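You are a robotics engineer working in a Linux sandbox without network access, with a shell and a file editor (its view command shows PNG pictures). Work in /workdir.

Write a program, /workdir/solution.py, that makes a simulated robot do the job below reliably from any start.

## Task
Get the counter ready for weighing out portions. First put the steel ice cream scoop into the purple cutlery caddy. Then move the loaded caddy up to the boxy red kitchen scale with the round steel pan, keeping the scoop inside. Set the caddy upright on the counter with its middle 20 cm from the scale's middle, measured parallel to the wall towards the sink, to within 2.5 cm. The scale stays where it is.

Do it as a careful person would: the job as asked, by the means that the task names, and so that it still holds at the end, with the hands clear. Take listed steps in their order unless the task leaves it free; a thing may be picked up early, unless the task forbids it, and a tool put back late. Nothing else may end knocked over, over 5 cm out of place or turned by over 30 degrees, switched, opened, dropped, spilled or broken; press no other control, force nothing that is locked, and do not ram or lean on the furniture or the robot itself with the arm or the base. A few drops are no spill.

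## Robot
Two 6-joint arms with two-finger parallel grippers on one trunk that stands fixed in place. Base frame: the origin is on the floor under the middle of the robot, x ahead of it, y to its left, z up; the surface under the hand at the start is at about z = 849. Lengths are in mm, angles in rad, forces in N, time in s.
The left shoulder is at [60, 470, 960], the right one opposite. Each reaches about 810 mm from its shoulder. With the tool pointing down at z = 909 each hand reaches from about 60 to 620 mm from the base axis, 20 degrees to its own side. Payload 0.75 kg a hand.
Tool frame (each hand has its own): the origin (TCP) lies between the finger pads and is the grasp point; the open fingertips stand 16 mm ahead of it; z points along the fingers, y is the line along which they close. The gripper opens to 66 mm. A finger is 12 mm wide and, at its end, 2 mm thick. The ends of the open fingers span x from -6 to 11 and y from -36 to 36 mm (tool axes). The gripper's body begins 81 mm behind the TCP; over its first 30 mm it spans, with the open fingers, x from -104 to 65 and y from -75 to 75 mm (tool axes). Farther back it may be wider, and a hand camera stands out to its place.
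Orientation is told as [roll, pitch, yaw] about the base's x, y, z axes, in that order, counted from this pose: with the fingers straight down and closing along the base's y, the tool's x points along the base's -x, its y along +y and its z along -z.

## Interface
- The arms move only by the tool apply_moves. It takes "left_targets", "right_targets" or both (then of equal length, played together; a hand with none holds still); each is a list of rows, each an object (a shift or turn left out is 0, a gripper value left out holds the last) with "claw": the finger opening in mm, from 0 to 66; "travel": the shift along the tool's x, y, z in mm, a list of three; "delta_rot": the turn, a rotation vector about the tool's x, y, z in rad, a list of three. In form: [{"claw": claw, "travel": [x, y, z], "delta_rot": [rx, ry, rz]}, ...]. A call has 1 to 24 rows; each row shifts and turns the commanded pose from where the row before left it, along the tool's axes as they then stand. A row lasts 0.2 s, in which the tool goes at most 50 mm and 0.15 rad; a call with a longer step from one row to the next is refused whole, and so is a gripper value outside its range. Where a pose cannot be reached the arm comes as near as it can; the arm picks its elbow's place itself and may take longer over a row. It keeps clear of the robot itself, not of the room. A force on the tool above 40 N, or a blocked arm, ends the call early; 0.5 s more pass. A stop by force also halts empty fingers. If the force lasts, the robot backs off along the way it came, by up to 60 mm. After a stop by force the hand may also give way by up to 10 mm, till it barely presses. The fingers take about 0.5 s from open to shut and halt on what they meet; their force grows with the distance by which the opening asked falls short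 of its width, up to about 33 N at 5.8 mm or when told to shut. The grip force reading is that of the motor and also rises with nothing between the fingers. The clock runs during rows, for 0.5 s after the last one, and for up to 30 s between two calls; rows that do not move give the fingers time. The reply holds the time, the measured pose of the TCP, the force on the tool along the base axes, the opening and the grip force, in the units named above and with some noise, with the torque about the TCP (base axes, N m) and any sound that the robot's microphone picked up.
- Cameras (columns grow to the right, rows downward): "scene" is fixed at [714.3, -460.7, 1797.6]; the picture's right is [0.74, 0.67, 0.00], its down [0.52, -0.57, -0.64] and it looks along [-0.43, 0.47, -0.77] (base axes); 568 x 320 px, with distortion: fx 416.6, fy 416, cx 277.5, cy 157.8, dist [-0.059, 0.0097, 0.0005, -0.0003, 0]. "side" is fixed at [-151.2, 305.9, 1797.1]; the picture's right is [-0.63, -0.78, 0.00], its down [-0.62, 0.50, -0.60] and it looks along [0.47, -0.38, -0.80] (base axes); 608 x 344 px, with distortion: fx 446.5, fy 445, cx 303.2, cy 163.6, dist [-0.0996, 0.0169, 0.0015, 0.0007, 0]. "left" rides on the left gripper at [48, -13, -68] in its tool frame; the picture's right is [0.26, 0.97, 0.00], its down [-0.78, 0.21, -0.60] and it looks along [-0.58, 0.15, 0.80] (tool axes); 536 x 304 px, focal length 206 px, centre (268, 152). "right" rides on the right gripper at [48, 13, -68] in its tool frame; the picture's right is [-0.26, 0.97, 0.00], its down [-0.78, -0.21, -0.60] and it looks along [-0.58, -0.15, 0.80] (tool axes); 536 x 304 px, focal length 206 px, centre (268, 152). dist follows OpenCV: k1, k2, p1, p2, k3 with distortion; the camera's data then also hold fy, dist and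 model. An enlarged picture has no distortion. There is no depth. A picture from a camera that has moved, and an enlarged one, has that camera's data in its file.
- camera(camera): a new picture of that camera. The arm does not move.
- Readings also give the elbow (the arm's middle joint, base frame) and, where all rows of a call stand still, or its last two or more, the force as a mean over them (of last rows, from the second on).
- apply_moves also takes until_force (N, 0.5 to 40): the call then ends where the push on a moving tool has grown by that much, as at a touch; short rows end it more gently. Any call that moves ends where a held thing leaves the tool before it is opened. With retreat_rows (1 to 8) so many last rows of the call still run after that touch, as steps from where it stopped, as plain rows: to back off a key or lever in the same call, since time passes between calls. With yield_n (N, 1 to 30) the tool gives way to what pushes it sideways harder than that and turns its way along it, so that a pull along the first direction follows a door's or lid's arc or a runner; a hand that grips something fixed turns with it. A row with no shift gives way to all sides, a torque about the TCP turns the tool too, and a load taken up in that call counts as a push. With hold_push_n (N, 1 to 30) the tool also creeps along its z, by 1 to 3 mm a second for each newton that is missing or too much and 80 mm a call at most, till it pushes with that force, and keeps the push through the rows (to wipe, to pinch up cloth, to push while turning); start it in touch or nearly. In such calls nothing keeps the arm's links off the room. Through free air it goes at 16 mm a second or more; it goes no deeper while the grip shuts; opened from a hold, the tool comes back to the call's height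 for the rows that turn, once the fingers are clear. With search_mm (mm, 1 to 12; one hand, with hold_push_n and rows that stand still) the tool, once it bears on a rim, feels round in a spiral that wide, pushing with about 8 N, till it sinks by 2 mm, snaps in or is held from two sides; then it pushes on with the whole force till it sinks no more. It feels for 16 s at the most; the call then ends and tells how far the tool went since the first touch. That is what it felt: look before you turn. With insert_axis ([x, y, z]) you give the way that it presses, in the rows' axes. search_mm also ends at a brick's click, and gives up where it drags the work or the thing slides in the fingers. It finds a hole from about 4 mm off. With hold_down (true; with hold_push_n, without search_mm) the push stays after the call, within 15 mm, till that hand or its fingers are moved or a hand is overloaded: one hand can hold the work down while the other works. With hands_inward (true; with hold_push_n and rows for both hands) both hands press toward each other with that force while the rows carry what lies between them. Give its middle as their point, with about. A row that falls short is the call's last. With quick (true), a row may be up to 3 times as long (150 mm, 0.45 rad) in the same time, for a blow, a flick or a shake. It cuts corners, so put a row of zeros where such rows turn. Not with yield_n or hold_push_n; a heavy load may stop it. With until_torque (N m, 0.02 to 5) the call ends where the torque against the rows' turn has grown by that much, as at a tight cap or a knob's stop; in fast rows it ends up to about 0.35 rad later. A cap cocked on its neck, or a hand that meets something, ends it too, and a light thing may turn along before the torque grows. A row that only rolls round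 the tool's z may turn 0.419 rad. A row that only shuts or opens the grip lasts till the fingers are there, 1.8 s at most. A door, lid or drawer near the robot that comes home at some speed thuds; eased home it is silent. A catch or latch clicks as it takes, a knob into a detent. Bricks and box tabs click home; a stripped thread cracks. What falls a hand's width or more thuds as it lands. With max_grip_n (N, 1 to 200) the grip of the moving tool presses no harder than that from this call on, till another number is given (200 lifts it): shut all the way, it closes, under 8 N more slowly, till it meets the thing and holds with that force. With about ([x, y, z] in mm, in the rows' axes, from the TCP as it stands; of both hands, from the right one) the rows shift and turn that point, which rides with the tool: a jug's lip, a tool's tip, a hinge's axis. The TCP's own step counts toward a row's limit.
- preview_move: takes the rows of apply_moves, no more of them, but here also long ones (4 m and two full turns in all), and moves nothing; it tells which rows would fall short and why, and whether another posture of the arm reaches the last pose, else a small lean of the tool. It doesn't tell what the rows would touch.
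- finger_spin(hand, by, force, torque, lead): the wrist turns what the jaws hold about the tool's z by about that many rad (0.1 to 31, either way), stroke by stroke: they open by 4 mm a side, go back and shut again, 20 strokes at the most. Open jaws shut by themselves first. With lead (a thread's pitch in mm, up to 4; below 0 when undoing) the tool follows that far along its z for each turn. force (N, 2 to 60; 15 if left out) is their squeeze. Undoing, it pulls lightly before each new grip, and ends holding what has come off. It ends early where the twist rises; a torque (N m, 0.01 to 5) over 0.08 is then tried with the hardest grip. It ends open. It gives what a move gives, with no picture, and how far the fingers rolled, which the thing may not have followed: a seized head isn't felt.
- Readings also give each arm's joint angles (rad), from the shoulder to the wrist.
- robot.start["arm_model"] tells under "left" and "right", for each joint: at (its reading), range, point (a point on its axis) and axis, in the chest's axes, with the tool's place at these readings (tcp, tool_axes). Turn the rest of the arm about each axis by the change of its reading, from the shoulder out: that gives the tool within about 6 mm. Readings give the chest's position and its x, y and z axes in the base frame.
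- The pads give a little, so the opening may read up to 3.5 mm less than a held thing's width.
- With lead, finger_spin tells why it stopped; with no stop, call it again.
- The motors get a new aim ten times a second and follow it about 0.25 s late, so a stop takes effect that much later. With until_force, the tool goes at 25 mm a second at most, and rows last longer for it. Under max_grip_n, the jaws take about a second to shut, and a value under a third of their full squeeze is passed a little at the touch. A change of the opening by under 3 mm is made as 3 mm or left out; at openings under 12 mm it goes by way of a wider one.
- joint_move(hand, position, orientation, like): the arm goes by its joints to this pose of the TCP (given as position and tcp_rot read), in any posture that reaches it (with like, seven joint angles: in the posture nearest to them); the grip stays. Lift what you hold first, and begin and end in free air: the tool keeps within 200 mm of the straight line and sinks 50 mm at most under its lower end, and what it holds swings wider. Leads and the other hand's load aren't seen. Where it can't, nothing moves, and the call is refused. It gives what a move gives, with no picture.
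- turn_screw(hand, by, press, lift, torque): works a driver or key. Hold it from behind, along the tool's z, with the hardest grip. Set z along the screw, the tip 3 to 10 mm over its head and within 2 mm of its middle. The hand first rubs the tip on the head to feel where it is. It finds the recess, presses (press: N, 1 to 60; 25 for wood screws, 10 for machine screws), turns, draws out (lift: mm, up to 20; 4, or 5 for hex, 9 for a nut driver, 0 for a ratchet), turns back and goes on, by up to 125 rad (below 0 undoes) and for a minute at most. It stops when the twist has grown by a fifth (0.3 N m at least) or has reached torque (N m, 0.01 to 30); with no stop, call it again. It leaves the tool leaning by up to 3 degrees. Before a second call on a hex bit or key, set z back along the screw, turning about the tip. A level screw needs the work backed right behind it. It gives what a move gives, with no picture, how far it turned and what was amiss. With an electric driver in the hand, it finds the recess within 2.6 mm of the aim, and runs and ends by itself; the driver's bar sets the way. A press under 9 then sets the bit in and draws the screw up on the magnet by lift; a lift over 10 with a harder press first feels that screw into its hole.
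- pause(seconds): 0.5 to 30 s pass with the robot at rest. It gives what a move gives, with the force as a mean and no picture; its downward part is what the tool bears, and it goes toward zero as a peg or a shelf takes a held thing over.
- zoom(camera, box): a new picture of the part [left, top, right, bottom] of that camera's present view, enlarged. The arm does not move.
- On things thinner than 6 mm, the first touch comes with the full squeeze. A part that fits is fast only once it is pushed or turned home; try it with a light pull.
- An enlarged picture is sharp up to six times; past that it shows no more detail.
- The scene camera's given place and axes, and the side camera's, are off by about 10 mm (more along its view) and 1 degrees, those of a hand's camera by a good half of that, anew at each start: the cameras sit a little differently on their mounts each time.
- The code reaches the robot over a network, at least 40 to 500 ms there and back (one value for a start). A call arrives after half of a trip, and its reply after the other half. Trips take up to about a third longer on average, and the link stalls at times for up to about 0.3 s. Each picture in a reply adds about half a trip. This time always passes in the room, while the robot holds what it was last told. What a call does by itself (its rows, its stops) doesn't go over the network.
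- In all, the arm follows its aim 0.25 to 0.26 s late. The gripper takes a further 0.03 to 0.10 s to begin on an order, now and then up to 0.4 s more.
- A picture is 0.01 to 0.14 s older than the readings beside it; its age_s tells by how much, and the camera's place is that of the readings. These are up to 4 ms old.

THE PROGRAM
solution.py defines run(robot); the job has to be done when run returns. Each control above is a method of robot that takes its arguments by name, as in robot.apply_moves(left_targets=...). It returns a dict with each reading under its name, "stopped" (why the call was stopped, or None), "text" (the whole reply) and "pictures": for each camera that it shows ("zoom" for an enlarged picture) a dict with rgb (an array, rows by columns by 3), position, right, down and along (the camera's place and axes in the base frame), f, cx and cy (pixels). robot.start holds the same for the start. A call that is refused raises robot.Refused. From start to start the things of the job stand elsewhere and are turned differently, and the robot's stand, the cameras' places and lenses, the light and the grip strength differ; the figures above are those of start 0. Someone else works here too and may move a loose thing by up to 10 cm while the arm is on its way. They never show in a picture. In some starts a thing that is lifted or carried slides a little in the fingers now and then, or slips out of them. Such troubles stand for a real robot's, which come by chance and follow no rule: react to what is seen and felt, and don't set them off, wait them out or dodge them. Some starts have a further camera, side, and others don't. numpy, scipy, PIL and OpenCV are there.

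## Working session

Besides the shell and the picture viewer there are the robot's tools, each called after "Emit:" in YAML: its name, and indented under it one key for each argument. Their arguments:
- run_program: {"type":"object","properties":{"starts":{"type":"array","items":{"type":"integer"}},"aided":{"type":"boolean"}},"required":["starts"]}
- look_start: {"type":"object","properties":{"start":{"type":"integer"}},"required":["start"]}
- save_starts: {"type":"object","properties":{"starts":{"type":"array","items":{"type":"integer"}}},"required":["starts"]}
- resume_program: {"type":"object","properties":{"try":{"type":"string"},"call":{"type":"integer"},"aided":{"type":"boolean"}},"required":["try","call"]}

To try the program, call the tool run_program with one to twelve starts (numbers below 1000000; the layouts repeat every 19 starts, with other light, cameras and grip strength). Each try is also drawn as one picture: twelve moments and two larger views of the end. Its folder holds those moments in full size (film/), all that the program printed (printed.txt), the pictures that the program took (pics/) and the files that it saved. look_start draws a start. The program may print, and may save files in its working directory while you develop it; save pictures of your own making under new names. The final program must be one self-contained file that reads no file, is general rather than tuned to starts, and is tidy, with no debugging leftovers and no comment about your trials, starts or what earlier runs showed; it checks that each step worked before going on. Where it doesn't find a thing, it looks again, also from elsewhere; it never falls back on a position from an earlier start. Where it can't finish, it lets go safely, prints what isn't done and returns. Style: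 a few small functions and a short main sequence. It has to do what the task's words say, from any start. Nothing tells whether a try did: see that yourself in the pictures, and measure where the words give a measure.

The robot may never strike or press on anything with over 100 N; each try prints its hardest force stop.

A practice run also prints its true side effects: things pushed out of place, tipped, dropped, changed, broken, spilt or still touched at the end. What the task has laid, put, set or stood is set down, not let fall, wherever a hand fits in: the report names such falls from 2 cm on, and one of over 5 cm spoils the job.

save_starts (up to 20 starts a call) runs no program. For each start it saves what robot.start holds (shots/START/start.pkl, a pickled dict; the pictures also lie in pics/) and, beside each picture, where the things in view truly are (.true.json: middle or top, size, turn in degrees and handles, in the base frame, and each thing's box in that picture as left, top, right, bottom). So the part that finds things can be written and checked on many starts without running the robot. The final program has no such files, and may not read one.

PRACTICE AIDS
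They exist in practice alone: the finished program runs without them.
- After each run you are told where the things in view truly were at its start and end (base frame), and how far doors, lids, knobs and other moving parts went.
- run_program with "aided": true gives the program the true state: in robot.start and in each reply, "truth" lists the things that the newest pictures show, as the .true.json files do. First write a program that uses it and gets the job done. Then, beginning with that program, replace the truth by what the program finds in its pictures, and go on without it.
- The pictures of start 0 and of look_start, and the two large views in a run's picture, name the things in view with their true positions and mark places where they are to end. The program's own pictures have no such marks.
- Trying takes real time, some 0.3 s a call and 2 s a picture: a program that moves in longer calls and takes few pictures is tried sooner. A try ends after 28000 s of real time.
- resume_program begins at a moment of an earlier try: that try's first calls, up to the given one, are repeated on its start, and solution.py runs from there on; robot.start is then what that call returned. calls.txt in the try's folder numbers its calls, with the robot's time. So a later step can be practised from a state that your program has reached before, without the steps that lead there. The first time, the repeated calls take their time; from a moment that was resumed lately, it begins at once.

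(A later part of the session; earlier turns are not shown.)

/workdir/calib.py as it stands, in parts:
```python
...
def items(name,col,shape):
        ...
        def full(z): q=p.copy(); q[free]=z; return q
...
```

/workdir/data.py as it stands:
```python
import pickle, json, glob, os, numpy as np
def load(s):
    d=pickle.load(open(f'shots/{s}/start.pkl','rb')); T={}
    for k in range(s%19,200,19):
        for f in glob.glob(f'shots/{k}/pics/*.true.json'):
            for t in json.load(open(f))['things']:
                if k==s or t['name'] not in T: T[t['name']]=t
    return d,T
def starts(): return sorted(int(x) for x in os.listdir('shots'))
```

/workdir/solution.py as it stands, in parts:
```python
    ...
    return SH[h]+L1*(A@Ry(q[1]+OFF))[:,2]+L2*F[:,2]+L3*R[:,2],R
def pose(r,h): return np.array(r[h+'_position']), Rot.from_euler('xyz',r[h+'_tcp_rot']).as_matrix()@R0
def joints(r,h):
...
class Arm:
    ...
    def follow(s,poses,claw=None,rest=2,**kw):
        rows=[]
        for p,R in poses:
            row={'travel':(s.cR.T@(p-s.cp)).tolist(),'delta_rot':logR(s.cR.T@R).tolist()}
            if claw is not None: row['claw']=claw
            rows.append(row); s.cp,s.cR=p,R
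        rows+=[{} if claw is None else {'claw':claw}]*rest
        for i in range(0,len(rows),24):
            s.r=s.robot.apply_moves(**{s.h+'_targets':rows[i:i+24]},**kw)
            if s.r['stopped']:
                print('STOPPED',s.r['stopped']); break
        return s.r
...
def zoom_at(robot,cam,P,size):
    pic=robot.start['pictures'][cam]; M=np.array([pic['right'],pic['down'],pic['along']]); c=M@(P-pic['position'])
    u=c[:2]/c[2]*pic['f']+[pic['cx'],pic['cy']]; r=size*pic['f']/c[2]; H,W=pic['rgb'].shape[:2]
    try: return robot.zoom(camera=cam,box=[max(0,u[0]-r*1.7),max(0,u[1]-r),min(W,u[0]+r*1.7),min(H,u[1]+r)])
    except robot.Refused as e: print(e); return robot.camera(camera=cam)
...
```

```bash
cd /workdir; cat > p1_geom.py <<'E'
"""Put the ice cream scoop into the cutlery caddy, then set the caddy beside the scale.

Lengths are in mm and angles in rad. A pose is a 4x4 matrix in the base frame, and the
place of a thing on the counter is (x, y, yaw).
"""
import cv2
import numpy as np
from scipy.optimize import least_squares
from scipy.spatial.transform import Rotation, Slerp

COUNTER_Z, COUNTER_DEPTH = 849.0, 530.0
RIM_Z, CADDY_HALF = COUNTER_Z + 132.0, np.array([66.0, 43.5])
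AXIS_Z = COUNTER_Z + 13.0           # axis of the lying scoop; its x runs from handle to bowl
BOWL_X, BOWL_R = 71.0, 24.0
GOAL_OFFSET = np.array([0.0, 200.0])  # from the scale's middle along the wall, towards the sink
UPPER_ARM, FOREARM, WRIST_TO_TCP, ARM_CRANK = 305.9, 300.0, 200.0, 0.197
OPEN = 66.0


class Mishap(Exception):
    """A step went wrong; it may be tried again."""


# ---------------------------------------------------------------- geometry

def grid(*axes):
    return [a.ravel() for a in np.meshgrid(*axes, indexing="ij")]


def turn(rotvec):
    return Rotation.from_rotvec(rotvec).as_matrix()


def frame(x=0.0, y=0.0, z=0.0, roll=0.0, pitch=0.0, yaw=0.0):
    """A pose, or an array of poses where the arguments are arrays."""
    v = np.stack(np.broadcast_arrays(x, y, z, roll, pitch, yaw), -1).astype(float)
    pose = np.tile(np.eye(4), v.shape[:-1] + (1, 1))
    angles = v[..., 3:].reshape(-1, 3)
    pose[..., :3, :3] = Rotation.from_euler("xyz", angles).as_matrix().reshape(v.shape[:-1] + (3, 3))
    pose[..., :3, 3] = v[..., :3]
    return pose


def standing(place, z=0.0):
    return frame(place[0], place[1], z, yaw=place[2])


def moved(pose, points):
    return points @ np.swapaxes(pose[..., :3, :3], -1, -2) + pose[..., None, :3, 3]


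def balls(xs, ys, zs, radius=0.0):
    """Rows of (x, y, z, radius), from which bodies are made for clearance checks."""
    return np.column_stack(grid(xs, ys, zs, [radius])).astype(float)


def carried(body, grip):
    """A held thing's body in the tool frame; grip is the tool's pose in the thing's frame."""
    points = moved(np.linalg.inv(grip), body[:, :3])
    return np.concatenate([points, np.broadcast_to(body[:, 3:], points.shape[:-1] + (1,))], -1)


def rounded_ring(half_x, half_y, radius, z):
    corner, angle = grid(np.arange(4) * np.pi / 2, np.linspace(0, np.pi / 2, 5))
    side_x, side_y = np.sign(np.cos(corner + np.pi / 4)), np.sign(np.sin(corner + np.pi / 4))
    return np.column_stack([(half_x - radius) * side_x + radius * np.cos(corner + angle),
                            (half_y - radius) * side_y + radius * np.sin(corner + angle),
                            np.full(len(angle), z)])


def solid(place, half_x, half_y, low, high, radius=0.0):
    """An obstacle: an upright box with rounded upright edges."""
    half = np.array([half_x - radius, half_y - radius, (high - low) / 2])
    return np.linalg.inv(standing(place, (low + high) / 2)), half, radius


def clearance(points, radii, solids):
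    """The least gap between the balls (last axis) and the solids; below 0 where they overlap."""
    gap = np.full(points.shape[:-2], np.inf)
    for inverse, half, radius in solids:
        d = np.abs(points @ inverse[:3, :3].T + inverse[:3, 3]) - half
        side = np.hypot(np.maximum(d[..., 0], 0), np.maximum(d[..., 1], 0)) - radius
        side += np.minimum(np.maximum(d[..., 0], d[..., 1]), 0)
        apart = np.hypot(np.maximum(side, 0), np.maximum(d[..., 2], 0))
        apart += np.minimum(np.maximum(side, d[..., 2]), 0)
        gap = np.minimum(gap, (apart - radii).min(-1))
    return gap


DOWN = frame(pitch=np.pi)
PALM = np.vstack([balls([-35, 35], [-70, -35, 0, 35, 70], [-86], 6),
                  balls([-90, -55], [-15, 15], [-96, -125], 15),
                  balls([48], [-15, 15], [-68, -100], 16),
                  balls([0], [0], [-125, -165], 42)])
FINGERS = np.vstack([balls([2], [-30, 30], [10], 5), balls([0], [-38, 38], [-20, -50], 10)])
FINGER_ENDS = balls([-6, 11], [-20, 20], [16])[:, :3]
SCOOP_BODY = np.vstack([balls([-82, -50, -15, 20], [0], [0], 13), balls([BOWL_X], [0], [0], BOWL_R)])
CADDY_BODY = balls([-58, 0, 58], [-36, 0, 36], [COUNTER_Z + 60, RIM_Z - 10], 9)
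E
cat > p2_hand.py <<'E'


# ---------------------------------------------------------------- arms

class Hand:
    """One arm: its kinematics, its moves and its camera."""

    def __init__(self, robot, side):
        self.robot, self.side, self.reading = robot, side, robot.start
        shoulder = robot.start["arm_model"][side]["point"][1]
        self.shoulder = np.add(robot.start["chest position"], shoulder)
        self.skew = np.zeros(3)   # true orientation against the read one, as last seen
        self.aim = self.read_pose()
        pic = robot.start["pictures"][side]
        self.lens = {key: pic[key] for key in ("f", "cx", "cy", "rgb")}
        self.mount = np.linalg.inv(self.aim) @ camera_pose(pic)

    def read_pose(self):
        return frame(*self.reading[self.side + "_position"], *self.reading[self.side + "_tcp_rot"]) @ DOWN

    def pose(self):
        pose = self.read_pose()
        pose[:3, :3] = turn(self.skew) @ pose[:3, :3]
        return pose

    def width(self):
        return self.reading[self.side + "_width"]

    def joints(self, tool):
        """Joint angles for tool poses, and how far inside the arm's range they are (about mm)."""
        wrist = tool[..., :3, 3] - WRIST_TO_TCP * tool[..., :3, 2] - self.shoulder
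        span = np.linalg.norm(wrist, axis=-1)
        waist = np.arctan2(wrist[..., 1], wrist[..., 0])
        slope = np.arccos(wrist[..., 2] / span)
        upper, fore = (np.arccos(np.clip((a * a + span ** 2 - b * b) / (2 * a * span), -1, 1))
                       for a, b in ((UPPER_ARM, FOREARM), (FOREARM, UPPER_ARM)))
        m = np.swapaxes(frame(pitch=slope + fore, yaw=waist), -1, -2) @ tool
        q = np.stack([waist, slope - upper, slope + fore, np.arctan2(m[..., 1, 2], m[..., 0, 2]),
                      np.arccos(np.clip(m[..., 2, 2], -1, 1)), np.arctan2(m[..., 2, 1], -m[..., 2, 0])], -1)
        to_stops = np.minimum(q - [-1.6, -1.0, -9, -2.2, 0.2, -3.05], [1.6, 1.22 + ARM_CRANK, 9, 2.2, 2.2, 3.05] - q)
        return q, np.minimum(UPPER_ARM + FOREARM - span, 200 * to_stops.min(-1))

    def links(self, q):
        """Elbow, wrist and tool pose for joint angles."""
        q = np.moveaxis(q, -1, 0)
        elbow = self.shoulder + UPPER_ARM * frame(pitch=q[1], yaw=q[0])[..., :3, 2]
        forearm = frame(pitch=q[2], yaw=q[0])
        wrist = elbow + FOREARM * forearm[..., :3, 2]
        tool = forearm @ frame(pitch=q[4], yaw=q[3]) @ frame(yaw=q[5])
        tool[..., :3, 3] = wrist + WRIST_TO_TCP * tool[..., :3, 2]
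        return elbow, wrist, tool

    def room(self, q, solids, extra=FINGERS):
        """Clearance of forearm, gripper and further balls in the tool frame from the solids."""
        elbow, wrist, tool = self.links(q)
        forearm = np.stack([elbow + t * (wrist - elbow) for t in (0, 0.25, 0.5, 0.75, 1)], -2)
        gap = np.minimum(clearance(forearm, 35, solids), clearance(moved(tool, PALM[:, :3]), PALM[:, 3], solids))
        if extra is not None:
            gap = np.minimum(gap, clearance(moved(tool, extra[..., :3]), extra[..., 3], solids))
        return gap

    def margin(self, tools, solids, extra=FINGERS):
        """How safely the tool poses can be taken: the lesser of joint range and clearance."""
        q, margin = self.joints(tools)
        ok = margin > 0
        if ok.any():
            margin[ok] = np.minimum(margin[ok], self.room(q[ok], solids, extra))
        return margin

    def send(self, rows):
        """Play rows; returns why they were stopped, if they were."""
        for first in range(0, len(rows), 24):
            self.reading = self.robot.apply_moves(**{self.side + "_targets": rows[first:first + 24]})
            if self.reading["stopped"]:
                self.aim = self.read_pose()
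                raise Mishap(self.reading["stopped"])

    def follow(self, path, step=30.0):
        """Lead the commanded pose through the poses of path, by at most step mm a row."""
        path = np.concatenate([self.aim[None], np.reshape(path, (-1, 4, 4))])
        points, turns = path[:, :3, 3], Rotation.from_matrix(path[:, :3, :3])
        lengths = np.maximum(np.linalg.norm(np.diff(points, axis=0), axis=1),
                             230 * (turns[:-1].inv() * turns[1:]).magnitude())
        marks = np.r_[0, np.cumsum(lengths + 1e-6)]
        stops = np.linspace(0, marks[-1], int(marks[-1] / step) + 2)
        points = np.column_stack([np.interp(stops, marks, axis) for axis in points.T])
        turns = Slerp(marks, turns)(stops)
        shifts = turns[:-1].inv().apply(np.diff(points, axis=0))
        twists = (turns[:-1].inv() * turns[1:]).as_rotvec()
        self.aim = path[-1]
        self.send([{"travel": s.tolist(), "delta_rot": t.tolist()} for s, t in zip(shifts, twists)] + [{}])

    def nudge(self, goal, step=15.0):
        """Move by what the measured pose lacks of goal, which makes up for sag and friction."""
        pose, aim = self.pose(), self.aim.copy()
        aim[:3, :3] = goal[:3, :3] @ pose[:3, :3].T @ aim[:3, :3]
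        aim[:3, 3] = goal[:3, 3] + np.clip(aim[:3, 3] - pose[:3, 3], -35, 35)
        self.follow(aim, step)

    def settle(self, goal, within=3.0):
        for _ in range(4):
            if np.linalg.norm(self.pose()[:3, 3] - goal[:3, 3]) < within:
                break
            self.nudge(goal)

    def swing(self, goal, solids, extra=FINGERS, step=35.0):
        """Go to goal along the curve in joint space that keeps best clear of the solids."""
        start, end = self.joints(self.aim)[0], self.joints(goal)[0]
        rng = np.random.default_rng(0)
        bends = rng.normal(size=(300, 1, 6)) * [0.5, 0.7, 0.7, 0.5, 0.5, 0.5] * np.linspace(0, 1, 300)[:, None, None]
        t = np.linspace(0, 1, 21)[:, None]
        q = start + t * (end - start) + 4 * t * (1 - t) * bends
        tools = self.links(q)[2]
        gap, slack = self.room(q, solids, extra), self.joints(tools)[1]
        cost = (np.maximum(45 - gap, 0) ** 2 + 4 * np.maximum(15 - slack, 0) ** 2).sum(1) + 600 * (bends ** 2).sum((1, 2))
        best = cost.argmin()
        if gap[best].min() < min(0, gap[best, 0] - 5):
            raise Mishap("no clear way for the %s arm" % self.side)
        self.follow(tools[best, 1:], step)

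    def touch_down(self, goal, deepest):
        """From about goal's height, creep down till the tool stops sinking; at most deepest below it."""
        for _ in range(12):
            before = self.pose()[2, 3]
            if before < goal[2, 3] - deepest:
                return
            self.follow(frame(z=-5) @ self.aim)
            if before - self.pose()[2, 3] < 1.0 and before < goal[2, 3] + 8:
                return

    def claw(self, opening):
        self.send([{"claw": opening}, {}, {}])

    def picture(self):
        """A picture from the hand's camera, with the camera's orientation set right."""
        pic = prepared(self.robot.camera(camera=self.side)["pictures"][self.side], self.side)
        self.skew = camera_skew(pic, self.skew)
        return skewed(pic, self.skew)
E
cat > p3_see.py <<'E'


# ---------------------------------------------------------------- seeing

# Where the open fingers may show in the left hand's picture; the right one is its mirror image.
FINGER_OUTLINES = ([(0, 88), (215, 70), (218, 110), (135, 304), (0, 304)],
                   [(325, 135), (345, 110), (536, 175), (536, 304), (350, 304)])
# Points whose hull is the coloured part of each thing, in the thing's own frame.
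HULLS = {"caddy": np.vstack([rounded_ring(64, 41.7, 9, COUNTER_Z), rounded_ring(67, 44.3, 9, RIM_Z)]),
         "scale": np.vstack([rounded_ring(75, 75, 14, COUNTER_Z + 4), rounded_ring(68, 68, 14, COUNTER_Z + 156)]),
         "cloth": np.array([(x, y, z) for y in (-138, 138) for x, z in
                            ((-130, 1040), (-95, 1085), (-40, 1120), (30, 1134), (156, 1126))], float)}


def camera_pose(pic):
    pose = np.eye(4)
    pose[:3] = np.column_stack([pic["right"], pic["down"], pic["along"], pic["position"]])
    return pose


def prepared(pic, camera):
    """The picture with its camera's pose and a mask of the pixels that no finger hides."""
    clear = np.zeros(pic["rgb"].shape[:2], np.uint8)
    clear[2:-2, 2:-2] = 1
    if camera in ("left", "right"):
        cv2.fillPoly(clear, [np.int32(outline) for outline in FINGER_OUTLINES], 0)
    return dict(pic, pose=camera_pose(pic), clear=(clear[:, ::-1] if camera == "right" else clear) > 0)


def skewed(pic, rotvec, lift=0.0):
    """The picture with its camera turned about the point where the fingers meet, and lifted."""
    pose = pic["pose"].copy()
    pivot = pose[:3, 3] + 85 * pose[:3, 2]
    pose[:3, :3] = turn(rotvec) @ pose[:3, :3]
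    pose[:3, 3] = pivot - 85 * pose[:3, 2] + [0, 0, lift]
    return dict(pic, pose=pose)


def project(pic, points):
    local = (points - pic["pose"][..., None, :3, 3]) @ pic["pose"][..., :3, :3]
    u = np.clip(local[..., :2] / np.maximum(local[..., 2:], 1.0), -5, 5)
    if "dist" in pic:
        r2 = np.minimum((u * u).sum(-1, keepdims=True), 1.5)
        u = u * (1 + pic["dist"][0] * r2 + pic["dist"][1] * r2 * r2)
    return u * [pic["f"], pic.get("fy", pic["f"])] + [pic["cx"] - 0.5, pic["cy"] - 0.5]


def rays(pic, pixels):
    u = (pixels + 0.5 - np.array([pic["cx"], pic["cy"]])) / pic["f"]
    ray = np.concatenate([u, np.ones(u.shape[:-1] + (1,))], -1) @ pic["pose"][:3, :3].T
    return ray / np.linalg.norm(ray, axis=-1, keepdims=True)


def sample(image, pixels):
    """The image's values at the pixels; zero outside it."""
    u, v = np.moveaxis(np.rint(pixels).astype(int), -1, 0)
    inside = (u >= 0) & (v >= 0) & (u < image.shape[1]) & (v < image.shape[0])
    values = image[v * inside, u * inside]
    values[~inside] = 0
    return values


def camera_skew(pic, expected):
    """The camera's error of orientation, from the room's edges along and across the wall and upright."""
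    grey = cv2.cvtColor(pic["rgb"], cv2.COLOR_RGB2GRAY)
    grey = np.clip(150 * np.sqrt(grey / (np.median(grey) + 1)), 0, 255).astype(np.uint8)
    lines = cv2.createLineSegmentDetector(0, 0.9, 0.6, 1.0).detect(grey)[0]
    if lines is None:
        return expected
    lines = lines.reshape(-1, 2, 2).astype(float)
    length = np.linalg.norm(lines[:, 1] - lines[:, 0], axis=1)
    keep = (length > 18) & sample(pic["clear"], lines.mean(1))
    lines, length = lines[keep], length[keep]
    normal = np.cross(rays(pic, lines[:, 0]), rays(pic, lines[:, 1]))
    normal /= np.linalg.norm(normal, axis=1, keepdims=True)
    middle = rays(pic, lines.mean(1))

    def misfit(skew, slack):
        back = turn(skew).T
        off = np.abs(normal @ back) / np.sqrt(np.maximum(1 - (middle @ back) ** 2, 0.05))
        off = off.min(1) / (slack * np.hypot(0.003, 0.4 / length))
        return np.r_[off * np.sqrt(np.minimum(length, 120) / 25 / (1 + off * off / 2)), (skew - expected) / 0.03]

    fits = []
    for start in expected + 0.05 * np.vstack([np.zeros(3), np.eye(3), -np.eye(3)]):
        rough = least_squares(misfit, start, args=(3,), x_scale=0.01, max_nfev=25)
        fits.append(least_squares(misfit, rough.x, args=(1,), x_scale=0.01, max_nfev=25))
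    return min(fits, key=lambda fit: fit.cost).x
E
cat > p4_plan.py <<'E'


# ---------------------------------------------------------------- planning

ENOUGH = 40.0   # a margin above this makes a plan no better
LEAST = 8.0     # a plan needs this margin


def scoop_grips(along):
    """Tool poses in the scoop's frame that take it by the handle, and a cost for each."""
    x, lean, roll, flip = grid(along, np.radians([-40, -30, -15, 0, 15, 30, 40]), np.radians([-10, 0, 10]), [0, np.pi])
    grips = frame(x, roll=roll) @ frame(pitch=lean) @ frame(yaw=flip) @ DOWN
    grips[:, 2, 3] = COUNTER_Z - AXIS_Z - moved(grips, FINGER_ENDS)[..., 2].min(1)
    return grips, 10 * np.abs(lean) + 30 * np.abs(roll)


def hover(tool, back=60.0):
    return tool @ frame(z=-back)


def pick_margin(hand, tools, solids):
    return np.minimum(hand.margin(tools, solids, None), hand.margin(hover(tools), solids))


def ways_in(caddy):
    """Ways of the scoop, bowl first, into the caddy: poses above, halfway and at the bottom, and a cost."""
    lean, spin = grid(np.radians([-22, -11, 0, 11, 22]), np.radians(np.arange(0, 360, 15)))
    upended = frame(pitch=np.pi / 2 - lean) @ frame(roll=spin) @ frame(-BOWL_X)
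    bowl = [frame(0 * lean, z=RIM_Z + BOWL_R + 25), frame(15 * lean, z=RIM_Z - 40), frame(60 * lean, z=COUNTER_Z + BOWL_R + 4)]
    return np.stack([standing(caddy) @ b @ upended for b in bowl], 1), 20 * (np.radians(22) - np.abs(lean))


def best_way_in(cell, hand, grips):
    """For each grip the best way into the caddy, as tool poses, and its merit."""
    ways, cost = ways_in(cell.places["caddy"])
    tools = ways[None] @ grips[:, None, None]
    margin = hand.margin(tools, cell.solids(hand), FINGERS * [1, 0.7, 1, 1] - [0, 0, 0, 15]).min(2)
    merit = np.where(margin > LEAST, np.minimum(margin, ENOUGH) - cost, -np.inf)
    return tools[np.arange(len(grips)), merit.argmax(1)], merit.max(1)


def plan_scoop(cell):
    """(hand, grip, spot): spot is None if this grip puts the scoop in, else where to lay it for a better one."""
    scoop = standing(cell.places["scoop"], AXIS_Z)
    edge, (x, y, yaw) = cell.edge, grid(np.arange(70, 330, 30), np.arange(-300, 240, 30), np.radians(np.arange(0, 360, 20)))
    spots = frame(edge + x, y, AXIS_Z, yaw=yaw)
    body = moved(spots, SCOOP_BODY[:, :3])
    free = clearance(body + [0, 0, 60], SCOOP_BODY[:, 3], cell.solids()) > 35
    spots = np.concatenate([scoop[None], spots[free & (body[..., 0].min(1) > edge + 45)]])
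    grips, cost = scoop_grips([-64])
    merit = []
    for hand in cell.hands:
        way_in = best_way_in(cell, hand, grips)[1]
        margin = np.full((len(spots), len(grips)), -np.inf)
        margin[:, way_in > -np.inf] = pick_margin(hand, spots[:, None] @ grips[way_in > -np.inf], cell.solids(hand))
        merit.append(np.where(margin > LEAST, np.minimum(margin, way_in + 10) + 0.2 * way_in - cost, -np.inf))
    merit = np.array(merit)
    side, grip = np.unravel_index(merit[:, 0].argmax(), merit[:, 0].shape)
    best, plan = merit[side, 0, grip], (cell.hands[side], grips[grip], None)
    onward = merit.max((0, 2))
    good = np.argsort(-onward)[:400]
    grips, cost = scoop_grips([-45, -15])
    for hand in cell.hands:
        solids = cell.solids(hand)
        here = pick_margin(hand, scoop @ grips, solids)
        for grip in np.argsort(cost - np.minimum(here, ENOUGH))[:16]:
            margin = np.minimum(pick_margin(hand, spots[good] @ grips[grip], solids), min(here[grip], ENOUGH))
            way = np.linalg.norm(spots[good, :3, 3] - scoop[:3, 3], axis=1)
            total = np.where(margin > LEAST, np.minimum(margin - cost[grip], onward[good]) + 0.2 * onward[good] - way / 60 - 22, -np.inf)
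            if total.max() > best:
                best, plan = total.max(), (hand, grips[grip], spots[good[total.argmax()]])
    if best == -np.inf:
        raise Mishap("the scoop can't be brought to the caddy from where it lies")
    return plan


def caddy_grips():
    """Tool poses in the caddy's frame that pinch one of its walls, and a cost for each."""
    walls = [(x, y * CADDY_HALF[1], 0) for y in (-1, 1) for x in (-30, -15, 0, 15, 30)]
    walls += [(x * CADDY_HALF[0], y, np.pi / 2) for x in (-1, 1) for y in (-12, 0, 12)]
    wall, lean, flip = grid(np.arange(len(walls)), np.radians(np.arange(-50, 51, 10)), [0, np.pi])
    x, y, yaw = np.array(walls)[wall].T
    grips = frame(x, y, RIM_Z - 14, pitch=lean, yaw=yaw) @ frame(yaw=flip) @ DOWN
    return grips, 12 * np.abs(lean) + np.where(yaw == 0, 0.3 * np.abs(x), 10 + 0.3 * np.abs(y))


def carry_path(start, end, count):
    """Poses of the caddy on a straight, level way from one place to another."""
    x, y, yaw = np.moveaxis(np.linspace(start, end, count), -1, 0)
    return frame(x, y, 28.0, yaw=yaw)


def plan_caddy(cell, goal):
    """(hand, grip, place): place is the goal, or the nearest to it that one grip can bring the caddy."""
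    caddy = cell.places["caddy"]
    grips, cost = caddy_grips()
    tools = standing(caddy) @ grips
    gap = clearance(moved(tools, FINGERS[:, :3] * [1, 0.7, 1]), FINGERS[:, 3], cell.handle_solids()) + 10
    square = np.round(caddy[2] / np.pi) * np.pi
    for share in (1.0, 0.75, 0.5, 0.25):
        best, plan = -np.inf, None
        for hand in cell.hands:
            here = np.minimum(hand.margin(np.stack([tools, hover(tools)]), cell.solids(hand), None).min(0), gap)
            ok = np.flatnonzero(here > LEAST)
            others = cell.solids(hand, without="caddy")
            for yaw in np.radians([0, -20, 20, -45, 45, -70, 70, -90, 90]) if len(ok) else ():
                place = np.r_[caddy[:2] + share * (goal - caddy[:2]), square + yaw]
                path, there = carry_path(caddy, place, 7), standing(place) @ grips[ok]
                margin = hand.margin(np.concatenate([path[:, None] @ grips[ok], [there, hover(there)]]), others, None)
                passing = clearance(moved(path, CADDY_BODY[:, :3]), CADDY_BODY[:, 3], others).min() + 10
                margin = np.minimum(np.minimum(margin.min(0), here[ok]), passing)
                merit = np.where(margin > LEAST, np.minimum(margin, ENOUGH) - cost[ok] - 15 * abs(yaw), -np.inf)
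                if merit.max() > best:
                    best, plan = merit.max(), (hand, grips[ok[merit.argmax()]], place)
        if plan:
            return plan
    raise Mishap("the caddy can't be taken where it stands")


def view_pose(cell, hand, points, steepness=0.9):
    """A near and safe tool pose from which the hand's camera sees the points clear of the fingers."""
    middle = points.mean(0)
    bearing = np.arctan2(*(middle - hand.shoulder)[1::-1])
    yaw, tilt, distance, ahead = grid(bearing + np.radians(np.arange(-75, 76, 15)), np.radians(np.arange(-10, 61, 10)),
                                      np.arange(300, 760, 40), [0.22, 0.32, 0.45])
    tools = frame(pitch=-tilt, yaw=yaw) @ DOWN
    sight = moved(tools, np.array([[0.0, 0, 1]]))[:, 0] - ahead[:, None] * tools[:, :3, 0]
    sight /= np.linalg.norm(sight, axis=1, keepdims=True)
    tools[:, :3, 3] = middle - distance[:, None] * sight - moved(tools, hand.mount[None, :3, 3])[:, 0]
    clear = cv2.erode(prepared(dict(hand.robot.start["pictures"][hand.side]), hand.side)["clear"].astype(np.uint8), np.ones((21, 21)))
    seen = sample(clear, project(dict(hand.lens, pose=tools @ hand.mount), points)).mean(1)
    solids = cell.solids(hand)
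    line = middle - np.linspace(0.3, 1, 8)[:, None] * (distance[:, None] * sight)[:, None]
    margin = np.minimum(hand.margin(tools, solids), clearance(line, 0, solids) + 10)
    merit = np.minimum(margin, 60) + 150 * seen - distance / 8 - 40 * np.abs(np.arcsin(-sight[:, 2]) - steepness)
    return tools[np.where(margin > 15, merit, merit - 1000).argmax()]
E
cat > p5_job.py <<'E'


# ---------------------------------------------------------------- the job

class Cell:
    """The two hands and what is known of the counter."""

    def __init__(self, robot):
        self.robot = robot
        self.hands = [Hand(robot, "left"), Hand(robot, "right")]
        self.places = {}
        self.edge = None     # x of the counter's front edge
        self.handle = None   # points of the scoop's handle in the caddy's frame, once it stands there

    def other(self, hand):
        return self.hands[hand is self.hands[0]]

    def nearest(self, place):
        return min(self.hands, key=lambda hand: np.linalg.norm(hand.shoulder[:2] - place[:2]))

    def handle_solids(self):
        if self.handle is None:
            return []
        points = moved(standing(self.places["caddy"]), self.handle)
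        return [solid((x, y, 0), 13, 13, z - 13, z + 13, 13) for x, y, z in points]

    def solids(self, hand=None, without=None):
        """What the hand has to keep clear of."""
        wall = self.edge + COUNTER_DEPTH
        solids = [solid((wall - 1000, 0, 0), 1000, 2000, 0, COUNTER_Z - 15), solid((wall + 200, 0, 0), 200, 2000, 0, 2000),
                  solid((-100, 0, 0), 290, 600, 0, 915)]
        if "cloth" in self.places:
            drainer = self.places["cloth"] + [45, 10, 0]
            solids += [solid(drainer, 195, 192, 0, 1045, 30), solid(drainer + [25, 0, 0], 170, 192, 0, 1135, 30)]
        if "scale" in self.places:
            scale = self.places["scale"]
            solids += [solid(scale, 78, 84, 0, 1020, 10), solid(scale, 102, 102, 1025, 1062, 102)]
        if "caddy" in self.places and without != "caddy":
            solids += [solid(self.places["caddy"], *(CADDY_HALF + 1.5), 0, RIM_Z, 8)] + self.handle_solids()[-1:]
        return solids

    def arm_solids(self, hand):
        elbow, wrist, tool = hand.links(hand.joints(hand.aim)[0])
        palm = moved(tool, np.array([[0.0, 0, -100]]))[0]
        parts = ((elbow, 50), ((elbow + wrist) / 2, 60), (wrist, 60), (palm, 95), (tool[:3, 3], 45))
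        return [solid((x, y, 0), r, r, z - r, z + r, r) for (x, y, z), r in parts]

    def go(self, hand, tool, extra=FINGERS, step=35.0):
        hand.swing(tool, self.solids(hand) + self.arm_solids(self.other(hand)), extra, step)

    def park(self, hand):
        inward = -np.sign(hand.shoulder[1])
        pose = frame(*(hand.shoulder + [190, inward * 90, 230]), pitch=-0.6, yaw=inward * 0.7) @ DOWN
        if np.linalg.norm(hand.aim - pose) > 1:
            self.go(hand, pose)

    def look_at(self, hand, points, steepness=0.9):
        self.park(self.other(hand))
        self.go(hand, view_pose(self, hand, points, steepness))
        return hand.picture()


def outline_of(cell, name):
    return moved(standing(cell.places[name]), HULLS[name])


def pick_scoop(cell, hand, grip):
    cell.park(cell.other(hand))
    cell.look_at(hand, moved(standing(cell.places["scoop"], AXIS_Z), SCOOP_BODY[:, :3]), 1.2)
    note("look scoop", hand)
    tool = standing(cell.places["scoop"], AXIS_Z) @ grip
    cell.go(hand, hover(tool))
    hand.settle(hover(tool), 4)
    hand.picture(); note("hover scoop", hand)
    if refresh(cell, "scoop"): raise Mishap("moved")
    hand.claw(52)
    hand.nudge(hover(tool, 20))
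    hand.nudge(frame(z=4) @ tool)
    hand.touch_down(tool, 10)
    note("down", hand)
    hand.claw(0)
    note("shut", hand)
    if not 18 < hand.width() < 33:
        raise Mishap("the fingers didn't close on the scoop's handle")
    hand.nudge(hover(tool, 70))
    note("lifted", hand)


def lay_scoop(cell, hand, grip, spot):
    tool = spot @ grip
    cell.go(hand, hover(tool), np.vstack([FINGERS, carried(SCOOP_BODY, grip)]), 25)
    hand.settle(hover(tool), 5)
    note("above spot", hand)
    hand.nudge(hover(tool, 20))
    hand.nudge(frame(z=4) @ tool)
    hand.touch_down(tool, 10)
    note("laid", hand)
    hand.claw(50)
    hand.nudge(hover(tool, 70))
    hand.claw(OPEN)
    note("let go", hand)


def insert_scoop(cell, hand, grip):
    watcher = cell.other(hand)
    watcher.picture(); note("watch before", watcher)
    refresh(cell, "caddy")
    way = best_way_in(cell, hand, grip[None])[0][0]
    cell.go(hand, way[0], np.vstack([FINGERS, carried(SCOOP_BODY, grip)]), 25)
    hand.settle(way[0], 4)
    watcher.picture(); note("watch", watcher)
    note("above caddy", hand)
    if refresh(cell, "caddy"):
        way = best_way_in(cell, hand, grip[None])[0][0]
        cell.go(hand, way[0], np.vstack([FINGERS, carried(SCOOP_BODY, grip)]), 25)
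        hand.settle(way[0], 4)
    hand.nudge(way[1])
    hand.nudge(frame(z=10) @ way[2])
    hand.touch_down(way[2], 8)
    watcher.picture(); note("watch in", watcher)
    note("in", hand)
    hand.claw(45)
    note("let go", hand)
    hand.nudge(frame(z=25) @ hover(hand.pose(), 55))
    hand.claw(OPEN)
    note("back", hand)


def move_caddy(cell, hand, grip, place):
    cell.park(cell.other(hand))
    caddy = cell.places["caddy"]
    tool = standing(caddy) @ grip
    cell.go(hand, hover(tool))
    hand.settle(hover(tool), 4)
    hand.picture(); note("hover caddy", hand)
    if refresh(cell, "caddy"): raise Mishap("moved")
    hand.claw(44)
    hand.nudge(hover(tool, 20))
    hand.settle(tool, 4)
    note("at wall", hand)
    hand.claw(0)
    hand.robot.camera(camera=hand.side); note("pinched", hand)
    path = carry_path(caddy, place, int(np.linalg.norm((place - caddy) * [1, 1, 120]) / 60) + 2) @ grip
    hand.settle(path[0], 8)
    note("lifted", hand)
    for pose in path[1:]:
        hand.nudge(pose)
    hand.settle(path[-1], 4)
    hand.robot.camera(camera=hand.side); note("carried", hand)
    tool = standing(place) @ grip
    hand.nudge(frame(z=6) @ tool)
    hand.touch_down(tool, 10)
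    note("set", hand)
    hand.claw(40)
    hand.nudge(hover(hand.pose(), 65))
    hand.claw(OPEN)
    cell.places["caddy"] = place
    note("let go", hand)
E
cat > dev_aided.py <<'E'


import pickle, time, traceback
LOG=[]; TRUE={}; PICS={}; NCALL=[0]
NAMES={'scoop':'ice cream scoop','caddy':'purple cutlery caddy','scale':'scale pan','cloth':'blue dish cloth'}
TXT=open('log.txt','w')
def say(*a): print(*a,file=TXT,flush=True)
class Spy:
    def __init__(s,r): s.r=r; s.start=r.start; s.Refused=r.Refused; s.take(r.start)
    def take(s,res):
        for t in res.get('truth',[]): TRUE[t['name']]=t
        for k,p in res['pictures'].items(): PICS[k]=p
        if 't' in res: s.last=res
    def __getattr__(s,n):
        def f(**k):
            res=getattr(s.r,n)(**k); NCALL[0]+=1; s.take(res)
            if res['stopped']: say('   STOP',res['stopped'][:150],res['left_contact_force'],res['right_contact_force'])
            for key in res:
                if any(w in key for w in('sound','heard','short')): say('   ',key,res[key])
            return res
        return f
def true_place(n):
    t=TRUE[NAMES[n]]; return np.array([*t['centre'][:2],np.radians(t.get('yaw',0))])
def refresh(cell,n):
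    p=true_place(n); d=np.linalg.norm(p[:2]-cell.places[n][:2]); cell.places[n]=p
    if d>8: say('   MOVED',n,d)
    return d>8
def note(tag,hand):
    r=hand.reading; P=hand.pose(); s=TRUE.get(NAMES['scoop']); c=TRUE.get(NAMES['caddy'])
    LOG.append(dict(tag=tag,side=hand.side,pic=PICS.pop(hand.side,None),pose=hand.read_pose(),aim=hand.aim,skew=hand.skew,T=dict(TRUE),call=NCALL[0],
       other=[(h.read_pose(),h.skew) for h in CELL[0].hands]))
    x=''
    if s and c:
        loc=lambda t:np.round(np.linalg.inv(P)[:3]@np.r_[t['centre'],1]).astype(int).tolist()
        x=f"scoop {s['centre']} y{s['yaw']} t{s['tilt']} z{s['foot_top_z']} in tool {loc(s)} | caddy {c['centre']} y{c['yaw']} t{c['tilt']}"
    say(f"{NCALL[0]:3d} {tag:12s} {hand.side[0]} p{np.round(P[:3,3]).astype(int).tolist()} lag{np.round(P[:3,3]-hand.aim[:3,3]).astype(int).tolist()} sk{np.degrees(hand.skew).round(1).tolist()} F{np.linalg.norm(r[hand.side+'_contact_force']):.0f} w{hand.width():.1f}/{r[hand.side+'_finger_force']:.0f} {x}".replace('.0,',',').replace('.0]',']').replace(', ',','))
CELL=[]
def describe(grip): return np.round(grip[:3,3]).tolist(),np.round(grip[:3,2],2).tolist(),np.round(grip[:3,0],2).tolist()
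E
cat > main_aided.py <<'E'
def run(robot):
    robot=Spy(robot); cell=Cell(robot); CELL.append(cell); cell.edge=260
    try:
        L,R=cell.hands
        for h in cell.hands:
            cell.park(h); h.picture(); note('park',h)
        cell.go(L,frame(250,470,1200,pitch=-.6)@DOWN); L.picture(); note('cloth',L)
        if NAMES['scale'] not in TRUE:
            cell.go(R,frame(250,-470,1200,pitch=-.6)@DOWN); R.picture(); note('scale',R)
        for n in NAMES: cell.places[n]=true_place(n)
        cell.edge=cell.places['cloth'][0]-331
        cell.look_at(R,outline_of(cell,'scale')); note('look scale',R)
        for k in range(5):
            refresh(cell,'scoop'); refresh(cell,'caddy')
            t=time.time(); hand,grip,spot=plan_scoop(cell); say('plan',hand.side,describe(grip),None if spot is None else np.round(spot[:2,[3,0]],1).tolist(),round(time.time()-t,1))
            try:
                if spot is None: cell.look_at(hand,outline_of(cell,'caddy')); note('look caddy',hand)
                pick_scoop(cell,hand,grip)
                if spot is None: insert_scoop(cell,hand,grip); break
                lay_scoop(cell,hand,grip,spot)
            except Mishap as e:
                say('MISHAP',e); hand.claw(OPEN); hand.nudge(hover(hand.pose(),50))
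        for k in range(4):
            refresh(cell,'caddy'); refresh(cell,'scale')
            s=TRUE[NAMES['scoop']]; c=np.array(s['centre']); top=s['foot_top_z'][1]
            u=-np.array([np.cos(np.radians(s['yaw'])),np.sin(np.radians(s['yaw']))]); dz=top-12-c[2]; u=np.r_[u*np.sqrt(max(83**2-dz**2,0)),dz]
            cell.handle=moved(np.linalg.inv(standing(cell.places['caddy'])),c+np.linspace(0,1,5)[:,None]*u)
            h=cell.nearest(cell.places['caddy']); cell.look_at(h,outline_of(cell,'caddy'),1.2); note('look loaded',h)
            goal=cell.places['scale'][:2]+GOAL_OFFSET
            if np.linalg.norm(goal-cell.places['caddy'][:2])<15: break
            t=time.time(); hand,grip,place=plan_caddy(cell,goal); say('plan',hand.side,describe(grip),place.round(2),round(time.time()-t,1))
            try: move_caddy(cell,hand,grip,place)
            except Mishap as e:
                say('MISHAP',e); hand.claw(OPEN); hand.nudge(hover(hand.pose(),60))
        cell.look_at(R,np.vstack([outline_of(cell,'scale'),outline_of(cell,'caddy')])); note('look pair',R)
        cell.park(R)
    except Exception: traceback.print_exc()
    pickle.dump(LOG,open('log.pkl','wb'))
E
cat p1_geom.py p2_hand.py p3_see.py p4_plan.py p5_job.py dev_aided.py main_aided.py > solution.py
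cat > t5.py <<'E'
import sys,time
from data import *
from solution import *
OX={0:0,1:0,2:50,3:0,4:100,5:100,6:50,7:50,8:100,9:0,10:0,11:50,12:100,13:50,14:50,15:50,16:100,17:50,18:50}
class Rb: pass
for s in range(19):
    d,T=load(s); r=Rb(); r.start=d; cell=Cell(r); TRUE.clear(); TRUE.update(T)
    for n in NAMES:
        if NAMES[n] in T: cell.places[n]=true_place(n)
    cell.places.setdefault('cloth',np.array([589+OX[s],518,0.])); cell.places.setdefault('scale',np.array([520,-520,0.])); cell.edge=258+OX[s]
    t=time.time()
    try:
        hand,grip,spot=plan_scoop(cell); out=[hand.side,describe(grip)[1:],None if spot is None else np.round(spot[:2,[3,0]],1).tolist(),round(time.time()-t,1)]
        if spot is not None:
            cell.places['scoop']=np.r_[spot[:2,3],np.arctan2(spot[1,0],spot[0,0])]; hand,grip,spot=plan_scoop(cell); out+=['\n      then',hand.side,describe(grip)[1],spot is None]
        w,m=best_way_in(cell,hand,grip[None]); out+=['in',np.round(w[0,0,:3,2],2),round(m[0]),'pick',pick_margin(hand,(standing(cell.places['scoop'],AXIS_Z)@grip)[None],cell.solids(hand)).round()]
    except Mishap as e: out=[e]
    print(s,*out); t=time.time()
    hand,grip,place=plan_caddy(cell,cell.places['scale'][:2]+GOAL_OFFSET); print('      caddy',hand.side,describe(grip)[:2],place.round(2)-np.r_[cell.places['scale'][:2]+GOAL_OFFSET,0],round(time.time()-t,1))
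E
python3 t5.py
```

```text
0 left ([0.26, 0.0, -0.97], [-0.97, 0.0, -0.26]) None 2.1 in [ 0.   -0.97 -0.26] 32 pick [40.]
      caddy right ([-15.0, -44.0, 967.0], [0.34, 0.0, -0.94]) [ 0.    0.   -0.79] 0.3
1 left ([-0.64, 0.0, -0.77], [0.77, -0.0, -0.64]) [[448.0, -1.0], [210.0, 0.0]] 2.0 
      then left [0.0, 0.0, -1.0] True in [ 0. -1. -0.] 25 pick [50.]
      caddy right ([-15.0, -44.0, 967.0], [0.5, 0.0, -0.87]) [ 0.    0.   -0.79] 0.1
2 left ([0.0, 0.17, -0.98], [-1.0, 0.0, -0.0]) [[498.0, 0.9], [210.0, -0.3]] 1.6 
      then left [0.26, 0.0, -0.97] True in [ 0.29 -0.93 -0.21] 29 pick [50.]
      caddy right ([-30.0, -44.0, 967.0], [0.64, 0.0, -0.77]) [ 0.    0.   -0.35] 0.1
3 right ([0.5, 0.0, -0.87], [-0.87, 0.0, -0.5]) None 1.7 in [ 0.95  0.   -0.33] 32 pick [50.]
      caddy right ([-30.0, 44.0, 967.0], [0.77, 0.0, -0.64]) [0. 0. 0.] 0.1
4 left ([-0.64, 0.0, -0.77], [0.77, -0.0, -0.64]) [[458.0, 0.5], [90.0, 0.9]] 0.7 
      then right [0.5, 0.0, -0.87] True in [ 0.95  0.   -0.33] 32 pick [53.]
      caddy right ([-30.0, 44.0, 967.0], [0.64, 0.0, -0.77]) [0. 0. 0.] 0.1
5 left ([-0.26, 0.0, -0.97], [0.97, -0.0, -0.26]) [[458.0, 0.5], [90.0, 0.9]] 0.7 
      then right [0.5, 0.0, -0.87] True in [ 0.95  0.   -0.33] 32 pick [43.]
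      caddy right ([-30.0, 44.0, 967.0], [0.64, 0.0, -0.77]) [0.   0.   0.35] 0.1
6 left ([0.0, -0.17, -0.98], [-1.0, -0.0, -0.0]) None 1.0 in [ 0.17 -0.98  0.03] 24 pick [24.]
      caddy left ([-30.0, 44.0, 967.0], [0.77, 0.0, -0.64]) [ 0.    0.   -0.79] 0.1
7 left ([0.0, 0.0, -1.0], [-1.0, 0.0, -0.0]) None 1.5 in [ 0. -1. -0.] 28 pick [34.]
      caddy right ([-30.0, 44.0, 967.0], [0.77, 0.0, -0.64]) [0. 0. 0.] 0.2
8 left ([0.0, 0.17, -0.98], [-1.0, 0.0, -0.0]) [[428.0, 0.2], [150.0, 1.0]] 0.7 
      then right [0.64, 0.0, -0.77] True in [ 0.87  0.   -0.48] 30 pick [40.]
      caddy right ([-15.0, 44.0, 967.0], [0.34, 0.0, -0.94]) [0. 0. 0.] 0.2
9 left ([0.26, 0.0, -0.97], [-0.97, 0.0, -0.26]) None 2.8 in [ 0.   -0.97 -0.26] 32 pick [65.]
      caddy right ([0.0, 44.0, 967.0], [0.34, 0.0, -0.94]) [0. 0. 0.] 0.4
10 left ([-0.5, 0.0, -0.87], [0.87, -0.0, -0.5]) [[388.0, 0.9], [120.0, 0.3]] 2.5 
      then left [0.26, 0.0, -0.97] True in [ 0.   -0.97 -0.26] 32 pick [52.]
      caddy right ([0.0, 44.0, 967.0], [0.17, 0.0, -0.98]) [0. 0. 0.] 0.4
11 left ([0.0, 0.17, -0.98], [-1.0, 0.0, -0.0]) None 1.4 in [-0.17 -0.98 -0.03] 25 pick [34.]
      caddy right ([-30.0, 44.0, 967.0], [0.77, 0.0, -0.64]) [0. 0. 0.] 0.2
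12 left ([0.26, 0.0, -0.97], [-0.97, 0.0, -0.26]) None 1.5 in [ 0.25 -0.93 -0.26] 31 pick [71.]
      caddy right ([-15.0, 44.0, 967.0], [0.5, 0.0, -0.87]) [0. 0. 0.] 0.2
13 left ([-0.5, 0.0, -0.87], [0.87, -0.0, -0.5]) [[468.0, 0.5], [120.0, 0.9]] 1.5 
      then right [0.5, 0.0, -0.87] True in [ 0.95  0.   -0.33] 32 pick [44.]
      caddy right ([-15.0, 44.0, 967.0], [0.34, 0.0, -0.94]) [0. 0. 0.] 0.3
14 left ([0.0, 0.0, -1.0], [-1.0, 0.0, -0.0]) [[468.0, 0.5], [120.0, 0.9]] 0.9 
      then right [0.5, 0.0, -0.87] True in [ 0.95  0.   -0.33] 32 pick [46.]
      caddy right ([-15.0, 44.0, 967.0], [0.64, 0.0, -0.77]) [0. 0. 0.] 0.1
15 left ([-0.5, 0.0, -0.87], [-0.87, 0.0, 0.5]) [[468.0, 0.5], [120.0, 0.9]] 1.6 
      then right [0.5, 0.0, -0.87] True in [ 0.95  0.   -0.33] 32 pick [40.]
      caddy right ([0.0, 44.0, 967.0], [0.34, 0.0, -0.94]) [0. 0. 0.] 0.3
16 left ([0.0, 0.17, -0.98], [-1.0, 0.0, -0.0]) None 1.6 in [ 0.09 -1.   -0.  ] 27 pick [38.]
      caddy right ([-30.0, 44.0, 967.0], [0.77, 0.0, -0.64]) [0. 0. 0.] 0.2
17 left ([0.26, 0.0, -0.97], [-0.97, 0.0, -0.26]) None 0.9 in [ 0.33 -0.93 -0.15] 17 pick [71.]
      caddy right ([0.0, 44.0, 967.0], [0.34, 0.0, -0.94]) [0. 0. 0.] 0.2
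18 left ([0.0, 0.0, -1.0], [-1.0, 0.0, -0.0]) None 1.1 in [ 0. -1. -0.] 28 pick [54.]
      caddy right ([-30.0, 44.0, 967.0], [0.77, 0.0, -0.64]) [0. 0. 0.] 0.2
```

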